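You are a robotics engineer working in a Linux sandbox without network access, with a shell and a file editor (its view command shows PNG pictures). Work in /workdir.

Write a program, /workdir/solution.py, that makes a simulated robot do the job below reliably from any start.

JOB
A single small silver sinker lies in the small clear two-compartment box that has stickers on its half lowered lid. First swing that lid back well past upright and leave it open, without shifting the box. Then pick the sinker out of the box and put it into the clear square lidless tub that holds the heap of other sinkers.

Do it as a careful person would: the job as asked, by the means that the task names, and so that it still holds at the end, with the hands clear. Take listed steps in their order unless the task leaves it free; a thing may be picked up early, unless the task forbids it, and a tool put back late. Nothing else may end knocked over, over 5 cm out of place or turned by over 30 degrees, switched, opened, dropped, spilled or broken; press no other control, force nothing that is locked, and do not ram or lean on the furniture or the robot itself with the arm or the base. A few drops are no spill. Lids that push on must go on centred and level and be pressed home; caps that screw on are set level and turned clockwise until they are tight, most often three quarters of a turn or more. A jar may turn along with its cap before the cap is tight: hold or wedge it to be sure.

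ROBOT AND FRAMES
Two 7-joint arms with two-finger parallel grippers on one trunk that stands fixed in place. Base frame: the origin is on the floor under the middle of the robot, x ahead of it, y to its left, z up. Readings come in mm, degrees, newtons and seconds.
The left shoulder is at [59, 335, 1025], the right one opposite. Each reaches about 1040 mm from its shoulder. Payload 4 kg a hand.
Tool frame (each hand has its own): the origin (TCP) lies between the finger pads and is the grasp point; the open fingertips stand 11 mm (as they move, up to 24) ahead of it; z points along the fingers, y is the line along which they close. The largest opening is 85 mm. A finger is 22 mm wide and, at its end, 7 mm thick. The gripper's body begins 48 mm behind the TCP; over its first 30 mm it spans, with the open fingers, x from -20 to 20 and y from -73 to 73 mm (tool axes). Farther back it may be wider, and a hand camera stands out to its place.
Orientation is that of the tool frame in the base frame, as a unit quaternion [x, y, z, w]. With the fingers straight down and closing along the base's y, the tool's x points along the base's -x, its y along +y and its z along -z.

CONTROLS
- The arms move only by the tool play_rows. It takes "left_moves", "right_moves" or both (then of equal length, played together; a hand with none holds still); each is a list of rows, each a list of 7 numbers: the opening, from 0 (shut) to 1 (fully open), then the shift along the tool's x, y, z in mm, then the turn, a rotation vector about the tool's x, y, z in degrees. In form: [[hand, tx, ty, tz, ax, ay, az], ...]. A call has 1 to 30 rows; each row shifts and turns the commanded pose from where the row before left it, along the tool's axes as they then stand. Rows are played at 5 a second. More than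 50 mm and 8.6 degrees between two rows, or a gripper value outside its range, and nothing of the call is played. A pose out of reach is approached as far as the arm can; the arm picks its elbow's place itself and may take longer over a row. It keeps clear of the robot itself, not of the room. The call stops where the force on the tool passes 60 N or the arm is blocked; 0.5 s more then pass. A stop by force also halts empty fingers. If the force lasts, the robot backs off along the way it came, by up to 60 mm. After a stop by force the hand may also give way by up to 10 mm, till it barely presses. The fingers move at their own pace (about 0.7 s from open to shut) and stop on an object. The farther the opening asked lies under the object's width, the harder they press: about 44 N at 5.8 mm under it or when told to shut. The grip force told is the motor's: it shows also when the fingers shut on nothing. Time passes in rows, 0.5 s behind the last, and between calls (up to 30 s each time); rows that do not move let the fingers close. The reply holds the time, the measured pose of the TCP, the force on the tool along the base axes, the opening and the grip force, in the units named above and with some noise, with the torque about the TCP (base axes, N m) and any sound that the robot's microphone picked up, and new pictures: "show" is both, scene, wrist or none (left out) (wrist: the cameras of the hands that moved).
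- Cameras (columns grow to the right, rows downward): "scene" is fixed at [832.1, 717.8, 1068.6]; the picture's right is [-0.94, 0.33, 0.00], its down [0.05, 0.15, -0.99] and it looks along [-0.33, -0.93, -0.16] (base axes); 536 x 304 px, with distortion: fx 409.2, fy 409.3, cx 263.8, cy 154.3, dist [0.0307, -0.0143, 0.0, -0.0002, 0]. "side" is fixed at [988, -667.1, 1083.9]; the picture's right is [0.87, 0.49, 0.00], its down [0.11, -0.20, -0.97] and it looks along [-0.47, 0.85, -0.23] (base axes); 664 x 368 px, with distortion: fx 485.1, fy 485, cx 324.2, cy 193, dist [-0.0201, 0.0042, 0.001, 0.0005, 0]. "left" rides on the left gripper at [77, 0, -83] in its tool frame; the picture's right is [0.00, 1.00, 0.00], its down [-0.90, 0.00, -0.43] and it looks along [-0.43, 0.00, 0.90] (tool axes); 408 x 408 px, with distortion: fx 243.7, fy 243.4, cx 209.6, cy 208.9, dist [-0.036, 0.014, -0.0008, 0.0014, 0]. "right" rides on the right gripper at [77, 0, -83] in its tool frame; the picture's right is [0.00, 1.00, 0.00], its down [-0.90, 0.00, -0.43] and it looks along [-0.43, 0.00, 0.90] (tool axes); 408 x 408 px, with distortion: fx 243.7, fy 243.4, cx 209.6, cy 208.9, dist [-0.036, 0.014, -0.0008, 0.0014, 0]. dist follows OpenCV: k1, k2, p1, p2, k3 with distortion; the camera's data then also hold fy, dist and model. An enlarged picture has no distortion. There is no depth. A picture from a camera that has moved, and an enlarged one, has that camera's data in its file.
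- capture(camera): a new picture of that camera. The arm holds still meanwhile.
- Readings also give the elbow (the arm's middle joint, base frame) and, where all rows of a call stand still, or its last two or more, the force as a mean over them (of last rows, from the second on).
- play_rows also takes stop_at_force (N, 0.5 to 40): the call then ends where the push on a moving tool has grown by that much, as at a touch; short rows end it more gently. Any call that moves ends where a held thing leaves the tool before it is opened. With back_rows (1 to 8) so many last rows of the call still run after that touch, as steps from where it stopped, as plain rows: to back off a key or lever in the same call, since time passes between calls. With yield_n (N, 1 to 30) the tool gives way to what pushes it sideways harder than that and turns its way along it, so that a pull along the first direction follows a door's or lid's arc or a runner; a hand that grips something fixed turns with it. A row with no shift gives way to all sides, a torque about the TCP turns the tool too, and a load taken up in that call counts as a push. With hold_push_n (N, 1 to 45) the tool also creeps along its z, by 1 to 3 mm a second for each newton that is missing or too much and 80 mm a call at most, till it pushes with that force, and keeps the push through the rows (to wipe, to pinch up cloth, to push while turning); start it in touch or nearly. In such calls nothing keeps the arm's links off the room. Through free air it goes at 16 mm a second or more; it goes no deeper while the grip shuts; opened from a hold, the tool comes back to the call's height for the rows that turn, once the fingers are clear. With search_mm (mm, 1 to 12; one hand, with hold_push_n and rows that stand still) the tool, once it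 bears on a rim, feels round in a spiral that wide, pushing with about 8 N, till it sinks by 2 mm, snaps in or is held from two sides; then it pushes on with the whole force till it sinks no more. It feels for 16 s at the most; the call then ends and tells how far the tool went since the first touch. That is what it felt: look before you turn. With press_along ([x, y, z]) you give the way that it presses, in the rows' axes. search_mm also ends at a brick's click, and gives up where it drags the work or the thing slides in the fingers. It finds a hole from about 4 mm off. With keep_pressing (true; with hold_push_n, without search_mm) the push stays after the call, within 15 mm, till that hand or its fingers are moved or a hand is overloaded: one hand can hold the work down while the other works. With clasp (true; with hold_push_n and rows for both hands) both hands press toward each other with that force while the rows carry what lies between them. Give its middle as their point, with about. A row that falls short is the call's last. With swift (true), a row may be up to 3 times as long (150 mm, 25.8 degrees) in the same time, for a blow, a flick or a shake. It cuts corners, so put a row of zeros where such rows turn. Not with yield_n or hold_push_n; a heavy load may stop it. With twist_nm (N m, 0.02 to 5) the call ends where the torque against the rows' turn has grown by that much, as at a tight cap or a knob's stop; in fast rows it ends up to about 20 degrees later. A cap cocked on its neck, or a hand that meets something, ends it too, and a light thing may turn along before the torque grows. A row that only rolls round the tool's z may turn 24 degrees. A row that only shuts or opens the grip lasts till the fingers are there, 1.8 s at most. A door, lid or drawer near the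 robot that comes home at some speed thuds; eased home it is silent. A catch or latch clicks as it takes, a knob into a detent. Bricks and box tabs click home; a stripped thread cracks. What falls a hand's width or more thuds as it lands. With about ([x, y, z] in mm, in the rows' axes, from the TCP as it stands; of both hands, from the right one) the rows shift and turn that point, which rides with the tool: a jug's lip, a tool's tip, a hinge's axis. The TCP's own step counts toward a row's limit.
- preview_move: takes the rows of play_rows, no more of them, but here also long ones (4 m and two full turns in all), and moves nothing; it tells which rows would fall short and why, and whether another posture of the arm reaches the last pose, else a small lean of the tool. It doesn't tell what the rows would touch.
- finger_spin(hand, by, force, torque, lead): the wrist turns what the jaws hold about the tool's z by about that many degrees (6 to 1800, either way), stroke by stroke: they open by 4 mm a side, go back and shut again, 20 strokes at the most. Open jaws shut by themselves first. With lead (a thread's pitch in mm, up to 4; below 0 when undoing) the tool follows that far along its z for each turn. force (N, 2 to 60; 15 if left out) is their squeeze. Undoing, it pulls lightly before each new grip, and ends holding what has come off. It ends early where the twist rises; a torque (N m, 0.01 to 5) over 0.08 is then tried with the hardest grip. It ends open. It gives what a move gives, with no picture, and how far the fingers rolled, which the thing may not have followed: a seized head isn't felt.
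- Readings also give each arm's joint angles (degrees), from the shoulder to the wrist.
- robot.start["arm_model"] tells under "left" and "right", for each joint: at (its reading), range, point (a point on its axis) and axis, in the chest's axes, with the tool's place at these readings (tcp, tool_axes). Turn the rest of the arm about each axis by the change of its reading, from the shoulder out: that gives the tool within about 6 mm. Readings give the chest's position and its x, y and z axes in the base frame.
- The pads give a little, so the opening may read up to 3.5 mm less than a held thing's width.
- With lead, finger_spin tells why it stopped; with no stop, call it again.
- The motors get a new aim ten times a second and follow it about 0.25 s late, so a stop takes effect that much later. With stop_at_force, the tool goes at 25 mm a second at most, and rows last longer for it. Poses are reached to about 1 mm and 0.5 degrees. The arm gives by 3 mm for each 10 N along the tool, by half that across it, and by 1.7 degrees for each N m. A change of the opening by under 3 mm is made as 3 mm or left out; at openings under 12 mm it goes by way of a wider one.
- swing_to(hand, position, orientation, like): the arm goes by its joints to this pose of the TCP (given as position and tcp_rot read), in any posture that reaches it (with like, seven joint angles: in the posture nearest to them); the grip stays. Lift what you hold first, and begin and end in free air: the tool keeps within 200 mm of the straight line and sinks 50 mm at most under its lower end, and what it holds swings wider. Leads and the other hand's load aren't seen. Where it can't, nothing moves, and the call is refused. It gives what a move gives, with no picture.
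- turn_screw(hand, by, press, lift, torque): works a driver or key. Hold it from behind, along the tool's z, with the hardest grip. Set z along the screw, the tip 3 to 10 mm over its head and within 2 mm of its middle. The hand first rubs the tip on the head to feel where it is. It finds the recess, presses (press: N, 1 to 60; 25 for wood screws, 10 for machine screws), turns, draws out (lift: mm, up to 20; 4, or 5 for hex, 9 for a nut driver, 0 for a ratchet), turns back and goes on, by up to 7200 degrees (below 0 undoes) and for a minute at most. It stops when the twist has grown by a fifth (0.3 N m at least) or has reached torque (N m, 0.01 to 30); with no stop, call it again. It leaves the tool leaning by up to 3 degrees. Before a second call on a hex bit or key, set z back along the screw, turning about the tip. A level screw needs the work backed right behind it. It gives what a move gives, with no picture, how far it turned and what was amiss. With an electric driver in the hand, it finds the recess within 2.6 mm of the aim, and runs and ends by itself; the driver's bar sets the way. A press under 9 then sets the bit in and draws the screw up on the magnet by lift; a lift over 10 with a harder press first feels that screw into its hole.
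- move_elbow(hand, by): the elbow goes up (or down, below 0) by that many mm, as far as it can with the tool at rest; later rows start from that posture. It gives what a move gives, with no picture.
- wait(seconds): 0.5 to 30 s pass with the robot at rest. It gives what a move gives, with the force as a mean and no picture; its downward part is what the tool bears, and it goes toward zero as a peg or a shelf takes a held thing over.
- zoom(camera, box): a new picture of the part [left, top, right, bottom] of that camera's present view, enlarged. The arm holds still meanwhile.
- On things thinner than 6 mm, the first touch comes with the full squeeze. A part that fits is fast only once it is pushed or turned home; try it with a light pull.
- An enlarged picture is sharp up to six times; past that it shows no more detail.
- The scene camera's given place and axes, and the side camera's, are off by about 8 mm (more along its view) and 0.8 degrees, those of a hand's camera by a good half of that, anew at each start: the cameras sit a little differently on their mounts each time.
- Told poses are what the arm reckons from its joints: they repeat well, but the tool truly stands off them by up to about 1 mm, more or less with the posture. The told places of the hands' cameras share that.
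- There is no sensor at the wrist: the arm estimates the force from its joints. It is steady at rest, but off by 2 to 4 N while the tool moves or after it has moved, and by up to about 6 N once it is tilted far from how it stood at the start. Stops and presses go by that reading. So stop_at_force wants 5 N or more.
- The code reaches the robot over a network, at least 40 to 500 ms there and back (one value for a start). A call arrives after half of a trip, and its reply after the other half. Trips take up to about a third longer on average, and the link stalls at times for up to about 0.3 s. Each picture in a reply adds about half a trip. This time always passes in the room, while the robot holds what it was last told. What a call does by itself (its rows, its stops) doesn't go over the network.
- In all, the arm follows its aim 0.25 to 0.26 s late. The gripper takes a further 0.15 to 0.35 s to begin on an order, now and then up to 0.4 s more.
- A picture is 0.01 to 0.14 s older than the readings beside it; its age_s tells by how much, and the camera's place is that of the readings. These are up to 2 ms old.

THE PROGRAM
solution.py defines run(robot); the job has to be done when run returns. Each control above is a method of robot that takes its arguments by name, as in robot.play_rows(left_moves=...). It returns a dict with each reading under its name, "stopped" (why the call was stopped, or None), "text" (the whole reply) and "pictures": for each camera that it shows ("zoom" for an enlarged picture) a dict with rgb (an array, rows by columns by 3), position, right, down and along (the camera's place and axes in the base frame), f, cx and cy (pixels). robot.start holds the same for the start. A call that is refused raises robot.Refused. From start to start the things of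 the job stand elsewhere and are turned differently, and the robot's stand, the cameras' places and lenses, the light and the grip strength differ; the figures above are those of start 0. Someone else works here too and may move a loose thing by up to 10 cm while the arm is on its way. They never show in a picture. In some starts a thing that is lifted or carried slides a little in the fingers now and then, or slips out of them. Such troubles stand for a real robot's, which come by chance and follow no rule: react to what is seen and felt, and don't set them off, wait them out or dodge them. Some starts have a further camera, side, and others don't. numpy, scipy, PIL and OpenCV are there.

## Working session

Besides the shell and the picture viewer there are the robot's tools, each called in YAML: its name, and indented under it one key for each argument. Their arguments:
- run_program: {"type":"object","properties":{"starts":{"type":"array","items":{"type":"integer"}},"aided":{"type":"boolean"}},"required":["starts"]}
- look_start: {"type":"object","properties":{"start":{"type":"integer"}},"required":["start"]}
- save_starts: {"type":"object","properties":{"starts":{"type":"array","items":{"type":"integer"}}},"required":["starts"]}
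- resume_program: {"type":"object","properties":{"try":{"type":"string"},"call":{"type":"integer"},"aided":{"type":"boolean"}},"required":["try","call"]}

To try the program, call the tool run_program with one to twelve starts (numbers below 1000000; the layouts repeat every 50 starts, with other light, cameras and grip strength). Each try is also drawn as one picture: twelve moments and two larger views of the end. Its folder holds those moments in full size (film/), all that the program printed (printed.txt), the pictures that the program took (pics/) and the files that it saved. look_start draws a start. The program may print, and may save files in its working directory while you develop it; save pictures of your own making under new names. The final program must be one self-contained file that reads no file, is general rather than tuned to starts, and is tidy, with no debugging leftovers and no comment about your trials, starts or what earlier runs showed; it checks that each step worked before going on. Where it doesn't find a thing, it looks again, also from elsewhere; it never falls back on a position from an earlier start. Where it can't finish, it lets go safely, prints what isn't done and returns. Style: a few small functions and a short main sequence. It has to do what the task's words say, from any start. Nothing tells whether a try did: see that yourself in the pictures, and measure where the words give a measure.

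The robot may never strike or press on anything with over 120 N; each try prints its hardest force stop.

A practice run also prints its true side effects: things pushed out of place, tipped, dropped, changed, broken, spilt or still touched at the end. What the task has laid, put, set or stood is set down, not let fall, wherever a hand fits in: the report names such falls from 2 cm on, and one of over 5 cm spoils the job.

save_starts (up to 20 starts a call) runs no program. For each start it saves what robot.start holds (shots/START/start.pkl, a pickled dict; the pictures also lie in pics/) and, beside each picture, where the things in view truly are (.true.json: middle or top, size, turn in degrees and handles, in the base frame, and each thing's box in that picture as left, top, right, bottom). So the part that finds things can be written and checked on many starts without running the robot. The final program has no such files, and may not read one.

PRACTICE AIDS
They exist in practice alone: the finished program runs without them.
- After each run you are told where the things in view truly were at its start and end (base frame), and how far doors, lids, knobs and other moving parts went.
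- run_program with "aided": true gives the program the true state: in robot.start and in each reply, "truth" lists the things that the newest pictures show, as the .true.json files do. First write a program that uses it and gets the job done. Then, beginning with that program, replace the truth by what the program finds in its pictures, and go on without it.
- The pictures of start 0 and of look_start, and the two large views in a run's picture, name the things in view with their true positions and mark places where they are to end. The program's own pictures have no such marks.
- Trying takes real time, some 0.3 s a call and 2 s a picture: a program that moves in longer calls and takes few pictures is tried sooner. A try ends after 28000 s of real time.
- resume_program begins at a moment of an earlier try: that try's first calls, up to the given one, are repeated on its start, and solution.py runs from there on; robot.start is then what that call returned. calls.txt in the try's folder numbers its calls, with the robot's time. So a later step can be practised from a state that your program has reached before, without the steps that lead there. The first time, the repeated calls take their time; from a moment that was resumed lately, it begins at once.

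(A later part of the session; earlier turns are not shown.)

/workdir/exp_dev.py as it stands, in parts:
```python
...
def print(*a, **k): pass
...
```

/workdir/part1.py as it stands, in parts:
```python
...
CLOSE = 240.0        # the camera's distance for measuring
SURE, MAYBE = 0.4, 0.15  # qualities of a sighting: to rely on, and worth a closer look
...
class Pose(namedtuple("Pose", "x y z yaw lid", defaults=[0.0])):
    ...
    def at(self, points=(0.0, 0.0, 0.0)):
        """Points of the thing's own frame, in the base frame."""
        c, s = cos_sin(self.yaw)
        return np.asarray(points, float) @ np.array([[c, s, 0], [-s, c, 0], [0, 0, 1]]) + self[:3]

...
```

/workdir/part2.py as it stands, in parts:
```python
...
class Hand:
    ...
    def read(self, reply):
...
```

```bash
cd /workdir && cat part2.py && cat devlog.py && cat short.sh tail.sh summ.py
```

```text
# ---------------------------------------------------------------- the hands

def tool_axes(azimuth, tilt):
    """Fingers down and tilted toward the azimuth, the jaws level, the camera on the upper side."""
    return Rotation.from_euler("ZYX", [azimuth, -tilt, 180], degrees=True).as_matrix()


def tip_over(point, azimuth, tilt):
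    """Where the middle of the fingertips is when their lowest edge is at this point."""
    return point + tool_axes(azimuth, tilt) @ [HALF_PAD, 0, 0]


class Hand:
    """One arm. Its poses are given as the middle of the fingertips, an azimuth and a tilt."""

    def __init__(self, robot, name):
        self.robot, self.name, self.side = robot, name, 1 if name == "left" else -1
        self.shoulder = SHOULDER * [1, self.side, 1]
        self.opening = FULL_GAP
        self.holding = self.held_at = None  # where the held sinker was taken from, and where it was last felt
        self.read(robot.start)
        self.wide = robot.start["pictures"][name]
        self.camera_axes = self.axes.T @ np.column_stack([self.wide[k] for k in ("right", "down", "along")])
        self.camera_place = self.axes.T @ (self.wide["position"] - self.tcp)

    def read(self, reply):
        self.axes = Rotation.from_quat(reply[self.name + "_tcp_rot"]).as_matrix()
        self.tcp = np.array(reply[self.name + "_position"], float)
        self.tip = self.tcp + TIP * self.axes[:, 2]
        self.edge = self.tip - HALF_PAD * self.axes[:, 0]
        self.gap = reply[self.name + "_finger_gap"]
        self.tilt = np.degrees(np.arctan2(self.axes[2, 0], -self.axes[2, 2]))
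        middle = -40 * self.side  # of the azimuths that the wrist can roll through
        self.azimuth = (np.degrees(np.arctan2(self.axes[0, 1], -self.axes[1, 1])) - middle + 180) % 360 - 180 + middle
        if self.holding and self.gap < SINKER[1]:
            self.holding = None
            raise Slipped(self.tip if reply["stopped"] else self.held_at)
        self.held_at = self.tip

    def play(self, rows, **options):
        reply = self.robot.play_rows(**{self.name + "_moves": [[self.opening / FULL_GAP, *row] for row in rows]}, **options)
        self.read(reply)
        if reply["stopped"] and self.holding:
            self.read(self.robot.wait(seconds=1.0))  # emptied fingers shut meanwhile
        return reply["stopped"]

    def follow(self, poses, step=30.0, **options):
        """Pass through poses (x, y, z, azimuth, tilt) in straight lines; gives why it stopped, if it did."""
        rows, tcp, axes, last = [], self.tcp, self.axes, np.r_[self.tip, self.azimuth, self.tilt]
        for pose in poses:
            count = int(max(np.linalg.norm((pose - last)[:3]) / step, np.linalg.norm((pose - last)[3:]) / 7)) + 1
            for between in np.linspace(last, pose, count + 1)[1:]:
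                turned = tool_axes(*between[3:])
                shifted = between[:3] - TIP * turned[:, 2]
                rows.append(np.r_[axes.T @ (shifted - tcp), Rotation.from_matrix(axes.T @ turned).as_rotvec(True)].tolist())
                tcp, axes = shifted, turned
            last = pose
        for first in range(0, len(rows), 30):
            stopped = self.play(rows[first:first + 30], **options)
            if stopped:
                return stopped
        return None

    def go(self, tip, azimuth=None, tilt=None, step=30.0):
        """Move through free air."""
        pose = np.r_[tip, self.azimuth if azimuth is None else azimuth, self.tilt if tilt is None else tilt]
        stopped = self.follow([pose], step)
        if stopped and "held thing" in stopped:
            stopped = self.follow([pose], step)
        if stopped or np.linalg.norm(self.tip - tip) > 12:
            raise Failed(f"the {self.name} hand could not get to {np.round(tip)}")

    def swing(self, tip, azimuth, tilt):
        """Go to a pose high over the table and into the working posture, whatever the arm's posture was."""
        axes = tool_axes(azimuth, tilt)
        try:
            self.read(self.robot.swing_to(hand=self.name, position=(tip - TIP * axes[:, 2]).tolist(),
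                                          orientation=Rotation.from_matrix(axes).as_quat().tolist(), like=POSTURE))
        except self.robot.Refused:
            self.go(tip, azimuth, tilt)

    def lower(self, tip, beyond=0.0):
        """Sink to a place, at last straight down and if asked beyond it; gives whether a touch ended that."""
        for force in (5, 8, 11):  # a light touch on the way can be the force reading's own drift
            above = 0.6 * max(self.tip[2] - tip[2], 0)
            way = [np.r_[tip + height * UP, self.azimuth, self.tilt] for height in (above, -beyond)]
            touched = self.follow(way, 1.5 if beyond else 5, stop_at_force=force)
            if not touched or self.tip[2] < tip[2] + 2:
                break
        return bool(touched)

    def feel_down(self, tip):
        """Sink until the fingers touch something; gives whether they did at about this place."""
        return self.lower(tip, 8) and abs(self.tip[2] - tip[2]) < 5

    def grip(self, opening):
        self.opening = opening
        self.play([[0.0] * 6] * 2)

    def let_go(self):
        self.holding = None
        self.grip(20)

    def reaches(self, tip, azimuth, tilt):
        return np.linalg.norm(tip - HAND * tool_axes(azimuth, tilt)[:, 2] - self.shoulder) < ARM

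    def least_tilt(self, tip, azimuth, least=0):
        return next((t for t in range(least, 70) if self.reaches(tip, azimuth, t)), 70)

    def can_grip(self, point):
        return self.least_tilt(point, self.bearing(point)) < 45 and point[0] > 400

    def bearing(self, point):
        return np.degrees(np.arctan2(*(point - self.shoulder)[1::-1]))

    def view(self, picture):
        view = View(picture, self.axes @ self.camera_axes, self.tcp + self.axes @ self.camera_place)
        view.hide(self.tcp + finger_outline(self.gap) @ self.axes.T)
        return view

    def look(self, point=None, half=0.0):
        """A new view; with a point, an enlarged one of that many mm round it."""
        self.read(self.robot.wait(seconds=0.5))
        if point is None:
            return self.view(self.robot.capture(camera=self.name)["pictures"][self.name])
        wide, size = self.view(self.wide), np.array(self.wide["rgb"].shape[1::-1])
        reach = int(np.clip(half / wide.pixel_size(point), size.min() / 10, size.min() / 2))
        middle = np.clip(wide.pixels(point), reach, size - reach).astype(int)
        box = np.r_[middle - reach, middle + reach].tolist()
        return self.view(self.robot.zoom(camera=self.name, box=box)["pictures"]["zoom"])

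    def face(self, point, distance, azimuth=None, tilt=25):
        """Bring the camera to that distance from the point, which then shows clear of the fingers."""
        azimuth = self.bearing(point) if azimuth is None else azimuth
        offset = self.camera_place + distance * self.camera_axes @ unit(np.array([0, -0.2, 1])) - [0, 0, TIP]
        while tilt < 60 and not self.reaches(point - tool_axes(azimuth, tilt) @ offset, azimuth, tilt):
            tilt += 2
        self.go(point - tool_axes(azimuth, tilt) @ offset, azimuth, tilt)

    def calibrate(self, view):
        """Correct the camera's place on the hand from a view of the fingers; gives whether that worked."""
        place, sharpness = true_mount(View(view.picture, self.camera_axes, self.camera_place), self.gap)
        if sharpness > 0.45:
            self.camera_place = place
        return sharpness > 0.45

    def rise(self, height):
        if self.edge[2] < height:
            tip = self.tip + (height - self.edge[2]) * UP
            self.go(tip, tilt=max(self.tilt, self.least_tilt(tip, self.azimuth)), step=10)

    def park(self):
        self.go(self.shoulder + [420, 0, 0], 0, 25)


# ---------------------------------------------------------------- looking for things

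def survey(hands):
    """Calibrate both cameras and get a first sight of the box and the tub."""
    best = {model.name: (0.0, None) for model in (HALF_SHUT_BOX, SINKER_TUB)}
    calibrated = set()
    for x, y in ((540, 180), (640, 150), (450, 150), (560, 400)):
        for hand in hands:
            hand.swing([x, hand.side * y, TABLE + 270], 0, 35)
            view = hand.look()
            if hand not in calibrated and hand.calibrate(view):
                calibrated.add(hand)
            for model in (HALF_SHUT_BOX, SINKER_TUB):
                match = sight(hand.view(view.picture), model, TABLE)
                best[model.name] = max(best[model.name], match, key=lambda m: m[0])
        if len(calibrated) == len(hands) and all(quality > SURE for quality, _ in best.values()):
            break
    if len(calibrated) < len(hands):
        raise Failed("a hand camera does not show its fingers")
    for name, (quality, _) in best.items():
        if quality < MAYBE:
            raise Failed(f"the {name} was not found")
    return [pose for _, pose in best.values()]


def find(hand, model, last):
    """Measure a thing from close by where it was last seen; if it isn't there, look round for it."""
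    for dx, dy, distance in ((0, 0, CLOSE), (0, 0, 380), (-120, 0, 380), (0, 150, 380), (0, -150, 380), (120, 0, 380)):
        pose = last._replace(x=last.x + dx, y=last.y + dy)
        for _ in range(3):
            hand.face(pose.at(BOX[2] * UP), distance)
            looked_at, (quality, pose) = pose, sight(hand.look(), model, last.z)
            if quality < MAYBE:
                break
            if quality > SURE and distance == CLOSE and np.linalg.norm(pose.at() - looked_at.at()) < 25:
                return pose
            distance = CLOSE
    raise Failed(f"the {model.name} was not found again")


def still_there(hand, model, pose):
    """The thing's pose as the hand sees it now, or None if it isn't where it was."""
    _, like, now = judge(hand.look(), model, pose)
    return now if like > ALIKE and np.linalg.norm(now.at() - pose.at()) < 8 else None


def sinker_near(hand, point, half=7):
    """The sinker's pose if an enlarged picture shows it within half mm of a point on a surface, else None."""
    spots = sinker_spots(hand.look(point, half + 16), point, half)
    return next((pose for score, pose in spots if score > PLAIN), None)


def find_sinker(hand, box, tub, last):
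    """Look in the box from several sides, then over the table round where the sinker last was."""
    def in_box(point):
        return box.covers(point, BOX[:2] - 2)

    def on_table(point):
        return not in_box(point) and not tub.covers(point, TUB[:2]) and hand.can_grip(point)

    shifts = sorted(np.mgrid[-180:181:90, -180:181:90].reshape(2, -1).T, key=np.linalg.norm)
    looks = [(box.at(FLOOR * UP), hand.bearing(box.at()) + turn, in_box) for turn in (0, -35, 35)]
    looks += [(np.r_[last[:2] + shift, box.z], None, on_table) for shift in shifts[:21]]
    for point, azimuth, possible in looks:
        if hand.can_grip(point):
            hand.face(point, CLOSE + 20, azimuth)
            spots = [pose.at() for _, pose in sinker_spots(hand.look(point, 82), point, 66) if possible(pose.at())]
            for spot in spots[:3]:
                sinker = sinker_near(hand, spot)
                if sinker and possible(sinker.at()):
                    return sinker
    return None


# ---------------------------------------------------------------- the lid

def hold_box(hand, box):
    """Press the box down by its front rim, from the side; gives its pose."""
    hand.grip(0)
    for _ in range(4):
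        box = find(hand, HALF_SHUT_BOX, box)
        azimuth, spot = box.yaw - hand.side * 60, box.at([-BOX[0], hand.side * 35, BOX[2]])
        hand.go(tip_over(spot + 70 * UP, azimuth, 45) - 30 * tool_axes(azimuth, 45)[:, 2], azimuth, 45)
        seen = still_there(hand, HALF_SHUT_BOX, box)
        if seen:
            tip = tip_over(seen.at([-BOX[0], hand.side * 35, BOX[2]]), azimuth, 45)
            hand.go(tip + 12 * UP, azimuth, 45)
            if still_there(hand, HALF_SHUT_BOX, seen) and hand.feel_down(tip):
                seen = seen._replace(z=hand.edge[2] - BOX[2])
                hand.go(hand.tip - 4 * UP)
                return seen
        hand.rise(box.z + 130)
    raise Failed("the box could not be held down")


def swing_lid(hand, box):
    """Put the shut fingertips under the lid, beside its clasp, and lead it back; gives the box's pose."""
    azimuth = box.yaw - hand.side * 20
    tilt = hand.least_tilt(box.at(on_lid(OPEN, 74, hand.side * 30)), azimuth, 45)
    corners = np.array([(x, y, 0) for x in (-HALF_PAD, HALF_PAD) for y in (-7, 7)]) @ tool_axes(azimuth, tilt).T

    def under(angle, radius, lift):
        spot, outside = (box.at(on_lid(angle, radius, hand.side * 30, h)) for h in (lift, lift + 1))
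        return np.r_[spot - (corners @ (outside - spot)).max() * (outside - spot), azimuth, tilt]

    hand.grip(0)
    viewpoint = box.at([-110, hand.side * 70, 160])
    hand.go(viewpoint, azimuth, tilt)
    for force in (15, 25, 40):
        start = under(box.lid, LID + 30, -12)
        hand.go(start[:3], azimuth, tilt)
        arc = [under(box.lid, 74, -12)] + [under(a, 74, 4) for a in np.arange(box.lid, OPEN + 1, 4)]
        hand.follow(arc, stop_at_force=force)
        hand.go(hand.tip + 60 * unit(UP - hand.axes[:, 2]))
        hand.go(viewpoint, azimuth, 35)
        box = still_there(hand, OPEN_BOX, box) or box
        if box.lid > OPEN - 25:
            return box
    raise Failed("the lid could not be swung back")


def open_lid(holder, opener, box):
    opener.park()
    box = hold_box(holder, box)
    box = swing_lid(opener, box)
    holder.rise(box.z + 90)
    opener.park()
    return box


# ---------------------------------------------------------------- the sinker's way

def wall_points(box, tub):
    """Points all over the walls, the divider and the lid that the fingers must keep off."""
    def fence(pose, lines):
        tops = np.concatenate([np.linspace(a, b, 42) for a, b in lines])
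        return pose.at(np.concatenate([tops * [1, 1, k] for k in np.linspace(0.15, 1, 7)]))

    divider = [(-BOX[0], DIVIDER, BOX[2]), (BOX[0], DIVIDER, BOX[2])]
    lid = [on_lid(box.lid, r, y) for r in np.linspace(0, LID, 16) for y in np.linspace(-BOX[1], BOX[1], 22)]
    return np.concatenate([fence(box, rectangle(*BOX, 0) + [divider]), fence(tub, rectangle(*TUB, 0)), box.at(lid)])


def clearance(walls, tip, axes, opening):
    """How far the fingers, with their knuckles, keep off the walls in this pose."""
    x, y, z = ((walls - tip) @ axes).T
    knuckle = np.maximum(-z - 36, 0)
    return np.max([np.abs(x) - HALF_PAD - np.minimum(knuckle, 9),
                   np.abs(y) - opening / 2 - FINGER - 2 * knuckle, z], 0).min() - WALL


def approaches(hand, sinker):
    """The azimuths from which the hand gets to the sinker, each with its least tilt and its axes."""
    for azimuth in range(-90, 91, 10):
        tilt = hand.least_tilt(sinker.at(50 * UP), azimuth)
        if tilt < 45:
            yield azimuth, tilt, tool_axes(azimuth, tilt)


Grasp = namedtuple("Grasp", "azimuth tilt width offset")  # offset leads from the sinker to the fingertips


def plan_grasp(hand, sinker, walls):
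    """A grasp that keeps off the walls, tilts little and meets the sinker squarely, or None."""
    options = []
    for azimuth, tilt, axes in approaches(hand, sinker):
        c, s = cos_sin(sinker.yaw - azimuth)
        width = 2 * np.hypot(SINKER[0] * s, SINKER[1] * c)
        lead = min(20 / max(tilt, 1), 3.5) - 1 + 3 * abs(c * s)  # tilted pads reach down at their rear edge only
        for aside in (0, -2.5, 2.5):
            offset = tip_over(np.r_[-lead * np.array(cos_sin(azimuth)), 0], azimuth, tilt) + aside * axes[:, 1]
            room = clearance(walls, sinker.at() + offset, axes, width + WIDE)
            cost = tilt + 6 * max(0, 4 - room) + 30 * s * s + 60 * (c * s) ** 2 + abs(aside)
            if room > -1:
                options.append((cost + 0.01 * abs(azimuth + hand.side * 40), Grasp(azimuth, tilt, width, offset)))
    return min(options, key=lambda option: option[0])[1] if options else None


def plan_roll(hand, sinker, walls):
    """The longest stroke of the shut fingers' ends that rolls the sinker away from the walls."""
    away = (sinker.at() - walls)[walls[:, 2] < sinker.z + 15] * [1, 1, 0]
    way, options = unit(np.linalg.norm(away, axis=1) ** -4 @ away), []
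    for azimuth, tilt, axes in approaches(hand, sinker):
        along = way @ axes * [1, 1, 0]
        for spot in np.mgrid[-9:9.1, -5:5.1, 0:1].reshape(3, -1).T:  # where the ends touch the sinker
            tip = sinker.at(SINKER[1] * (UP - axes[:, 2])) - axes @ spot
            length = min(12, *((END + np.sign(along) * spot) / (np.abs(along) + 1e-9))[:2] - 1)
            if tip[2] - HALF_PAD * axes[2, 0] > sinker.z + 0.8 and clearance(walls, tip, axes, 0) > -1:
                options.append((length - 0.05 * tilt, (azimuth, tilt, tip, length * (way + axes @ along))))
    if not options:
        raise Failed("the fingers do not get to the sinker where it lies")
    return max(options, key=lambda option: option[0])[1]


def roll_out(hands, sinker, walls):
    """With the nearer hand, roll a sinker that lies too near a wall to be gripped."""
    hand, other = sorted(hands, key=lambda hand: np.linalg.norm(sinker.at() - hand.shoulder))
    other.park()
    hand.grip(0)
    hand.face(sinker.at(), CLOSE)
    seen = sinker_near(hand, sinker.at())
    if seen:
        azimuth, tilt, tip, stroke = plan_roll(hand, seen, walls + seen.at() - sinker.at())
        inward = 8 * unit(stroke * [1, 1, 0])
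        hand.go(tip + inward + CARRY * UP, azimuth, tilt)
        if not hand.lower(tip + inward + 5 * UP) and hand.feel_down(tip):
            hand.go(hand.tip + stroke - 0.7 * UP, step=2)
        hand.rise(sinker.z + 90)
    hand.park()


def pick(hand, sinker, grasp):
    """One try to grip the sinker, with the fingertips on its ground, and to lift it; gives whether it is held."""
    carry = sinker.z + CARRY - FLOOR
    hand.grip(grasp.width + WIDE)
    hand.go(sinker.at((CARRY + 2) * UP) + grasp.offset, grasp.azimuth, grasp.tilt)
    sinker = sinker_near(hand, sinker.at())
    if sinker and not hand.lower(sinker.at(8 * UP) + grasp.offset):
        sinker = sinker_near(hand, sinker.at(), 4)
        if sinker:
            hand.lower(sinker.at(3 * UP) + grasp.offset)
            hand.grip(grasp.width + NARROW)  # so the fingers hardly drag the box as they shut
            if hand.feel_down(sinker.at() + grasp.offset):
                hand.grip(0)
                if 5 < hand.gap < 2 * SINKER[0] + 2:
                    hand.holding = (hand.tip, hand.azimuth, hand.tilt)
                else:
                    hand.grip(grasp.width + WIDE)
    hand.rise(carry)
    return hand.holding is not None


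def deliver(hand, tub):
    """Carry the sinker low to the tub's middle and set it down on the heap."""
    for _ in range(4):
        azimuth, over = hand.bearing(tub.at()), tub.at(CARRY * UP)
        tilt = hand.least_tilt(over + 20 * UP, azimuth, 20)
        hand.go(tip_over(over, azimuth, tilt), azimuth, tilt, step=15)
        seen = still_there(hand, SINKER_TUB, tub)
        if seen:
            heap = seen.at((FLOOR + 2 * SINKER[1] + 2) * UP)
            hand.lower(tip_over(heap, azimuth, tilt))
            if hand.edge[2] < heap[2] + 8 and still_there(hand, SINKER_TUB, seen):
                hand.let_go()
                return
            hand.rise(over[2])
        tub = find(hand, SINKER_TUB, tub)
    raise Failed("the sinker could not be set down in the tub")


def move_sinker(hand, other, box, tub):
    """Bring the sinker into the tub, picking it up again if it slips on the way."""
    lost_at = None
    for _ in range(10):
        hand.rise(box.z + 90)
        tub, box = find(hand, SINKER_TUB, tub), find(hand, OPEN_BOX, box)
        sinker = find_sinker(hand, box, tub, box.at() if lost_at is None else lost_at)
        if not sinker and lost_at is not None and tub.covers(lost_at, TUB[:2]):
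            return
        if not sinker:
            raise Failed("the sinker was not found")
        walls = wall_points(box, tub)
        grasp = plan_grasp(hand, sinker, walls)
        try:
            if not grasp:
                roll_out((hand, other), sinker, walls)
            elif pick(hand, sinker, grasp):
                return deliver(hand, tub)
        except Slipped as slip:
            lost_at = slip.where
            if tub.covers(lost_at, TUB[:2] - 20) and still_there(hand, SINKER_TUB, tub):
                return
    raise Failed("the sinker could not be picked up")


def check_end(hand, box):
    hand.rise(box.z + 90)
    hand.grip(0)
    if hand.gap > SINKER[1]:
        raise Failed("something is still between the fingers")
    if find(hand, OPEN_BOX, box).lid < OPEN - 35:
        raise Failed("the lid has not stayed open")


def withdraw(hand):
    """Put a sinker that is still held back where it came from, and take the hand away."""
    if hand.holding:
        tip, azimuth, tilt = hand.holding
        hand.go(tip + 2 * CARRY * UP, azimuth, tilt)
        hand.lower(tip)
        hand.let_go()
    hand.rise(TABLE + 130)
    hand.park()


def run(robot):
    hands = Hand(robot, "left"), Hand(robot, "right")
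    try:
        box, tub = survey(hands)
        picker, opener = sorted(hands, key=lambda hand: max(
            np.linalg.norm(thing.at() - hand.shoulder) for thing in (box, tub)))
        box = open_lid(picker, opener, box)
        move_sinker(picker, opener, box, tub)
        check_end(picker, box)
        print("Done: the lid is open and the sinker is in the tub.")
    except (Failed, robot.Refused) as why:
        print("Not done:", why)
    for hand in hands:
        try:
            withdraw(hand)
        except (Failed, robot.Refused) as why:
            print(f"The {hand.name} hand is not clear:", why)


# ======== development logging
import pickle as _pk
np.set_printoptions(suppress=True, precision=1, linewidth=200)
_LOG = []; _T = {}; _S = {}
_NAMES = {'labelled sorting box lid': 'lid', 'labelled sorting box': 'box', 'spare sinker': 'sinker', 'sinker tub': 'tub'}
class _Spy:
    def __init__(s, robot): s._r = robot; s.start = robot.start; s.Refused = robot.Refused
    def __getattr__(s, k):
        f = getattr(s._r, k)
        def g(**kw):
            try: r = f(**kw)
            except s.Refused as e: print('      REFUSED', k, e); raise
            if k == 'swing_to': print('      swung', np.array(r[kw['hand'] + '_joint angles']), r[kw['hand'] + '_elbow'])
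            if 'time' in r: _S['t'] = r['time']
            for h in ('left', 'right'):
                if h + '_joint angles' in r: _S.setdefault(h, []).append(r[h + '_joint angles'])
            if r.get('pictures') and 'truth' in r:
                _T.clear(); _T.update({_NAMES[t['name']]: t for t in r['truth'] if t['name'] in _NAMES})
            if r.get('stopped'): print('      stop:', r['stopped'][:90], r.get('time'))
            return r
        return g
def _tr():
    return ' '.join('%s%s/%s' % (k, [int(x) for x in t['centre']], t.get('now', t.get('yaw'))) for k, t in _T.items())
def _fmt(o):
    if isinstance(o, Grasp): return 'Grasp(%d,%d,%.1f,%s)' % o
    if isinstance(o, Pose): return str(np.array(o))
    if isinstance(o, (tuple, list)): return '(' + ', '.join(map(_fmt, o)) + ')'
    if isinstance(o, (float, np.floating)): return '%.2f' % o
    return str(o)
import sys as _sys
_look = Hand.look
def _look2(self, *a):
    v = _look(self, *a)
    fr = _sys._getframe(1); tag = fr.f_code.co_name + '<' + fr.f_back.f_code.co_name + '<' + fr.f_back.f_back.f_code.co_name
    tag = '<'.join(x for x in tag.split('<') if x != '_w')
    _LOG.append(dict(tag=tag, side=self.name, pic=v.picture, axes=self.axes, tcp=self.tcp, cam_axes=self.camera_axes, cam_place=self.camera_place, gap=self.gap, truth=dict(_T), args=a))
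    print('  #%d %s %s t=%s edge %s az %.0f tilt %.0f gap %.1f | %s' % (len(_LOG) - 1, self.name[0], tag, _S.get('t'), self.edge, self.azimuth, self.tilt, self.gap, _tr()))
    return v
Hand.look = _look2
def _wrap(name, show=lambda a, r: _fmt(r), cond=lambda: True, owner=None):
    f = getattr(owner, name) if owner else globals()[name]
    def _w(*a, **k):
        r = f(*a, **k)
        if _sys._getframe(1).f_code.co_name != 'sight': print('     ', name, show(a, r))
        return r
    if owner: setattr(owner, name, _w)
    else: globals()[name] = _w
_wrap('sight', lambda a, r: a[1].name[:6] + ' ' + _fmt(r)); _wrap('judge'); _wrap('true_mount'); _wrap('plan_grasp')
_wrap('sinker_spots', lambda a, r: _fmt(r[:3])); _wrap('pick'); _wrap('feel_down', lambda a, r: '%s off %s at %s' % (r, a[0].tip - a[1], a[0].edge), owner=Hand)
_wrap('grip', lambda a, r: 'to %.1f gap %.1f edge %s' % (a[1], a[0].gap, a[0].edge), owner=Hand)
_run = run
_wrap('plan_roll')
def run(robot):
    try: _run(_Spy(robot))
    finally: _pk.dump(_LOG, open('log.pkl', 'wb'))
    for h in ('left', 'right'): print('joints', h, np.min(_S[h][1:], 0), np.max(_S[h][1:], 0))
    print(' ' * 3000)
#!/bin/bash
grep -v '^\s*$' runs/$1/printed.txt | sed -e 's/lid\[[^]]*\]/lid/' -e 's/still_there/st/' -e 's/sinker_near/sn/' -e 's/move_sinker/ms/' -e 's/stopped in row//' -e 's/the force on the tool changed by as much as was asked/touch/' | cut -c1-210
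#!/bin/bash
./short.sh $1 | sed -n '/PUSHED/,$p' | grep -v -e 'tub of' -e 'grip to 0.0 gap 0.0' -e '^joints' -e 'stop: .*touch' -e 'sight opened' -e 'judge' -e 'find<ms' -e 'st<deliver' | sed -e 's/tub\[[^ ]* [^ ]* [^ ]*//' -e 's/lid\/[0-9.]* //' | cut -c1-150
import sys,glob,re,os
for r in [r for a in sys.argv[1:] for r in sorted(glob.glob('runs/'+a),key=lambda s:(s[:8],int(s.split('start')[1])))]:
    t=open(r+'/printed.txt').read()
    looks=re.findall(r'#\d+ (\w) (\S+)',t)
    def span(k):
        p=[tuple(map(int,m)) for m in re.findall(k+r'\[(-?\d+), (-?\d+), (-?\d+)\]',t)]
        return max((max(abs(a-b) for a,b in zip(q,p[0])) for q in p),default=-1)
    print(r[5:],'looks',len(looks),'picker',looks[-1][0],'boxmove',span(' box'),'tubmove',span('tub'),'gaps',re.findall(r'grip to 0.0 gap ([1-9]\S*)',t),re.findall(r'Grasp\((\S+?,\S+?),',t),'slip' if 'held thing' in t else '',re.findall(r'^(Done|Not done.*|The .* hand.*|Traceback)',t,re.M))
```

```bash
cd /workdir && python - <<'E'
s=open('part2.py').read()
old='''            if quality < MAYBE:
                break
            if quality > SURE and distance == CLOSE and np.linalg.norm(pose.at() - looked_at.at()) < 25:
                return pose
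            distance = CLOSE
'''
new='''            in_full_view = distance == CLOSE and np.linalg.norm(pose.at() - looked_at.at()) < 25
            if in_full_view and quality > SURE:
                return pose
            if in_full_view or quality < MAYBE:
                break
            distance = CLOSE
'''
assert old in s
open('part2.py','w').write(s.replace(old,new))
E
cat part1.py part2.py devlog.py > solution.py; cat part1.py part2.py > /tmp/final.py; python -m pyflakes /tmp/final.py 2>&1 | head; python - <<'E'
import ast,re
s=open('/tmp/final.py').read()
t=ast.parse(s)
names=set()
for n in ast.walk(t):
    if isinstance(n,(ast.FunctionDef,ast.ClassDef)): names.add(n.name)
for n in t.body:
    if isinstance(n,ast.Assign):
        for x in ast.walk(n.targets[0]):
            if isinstance(x,ast.Name): names.add(x.id)
for n in sorted(names):
    c=len(re.findall(r'\b'+n+r'\b',s))
    if c<2: print(n,c)
print(len(s.splitlines()), max(map(len,s.splitlines())))
E
```

```text
python3.13: No module named pyflakes
run 1
810 124
```

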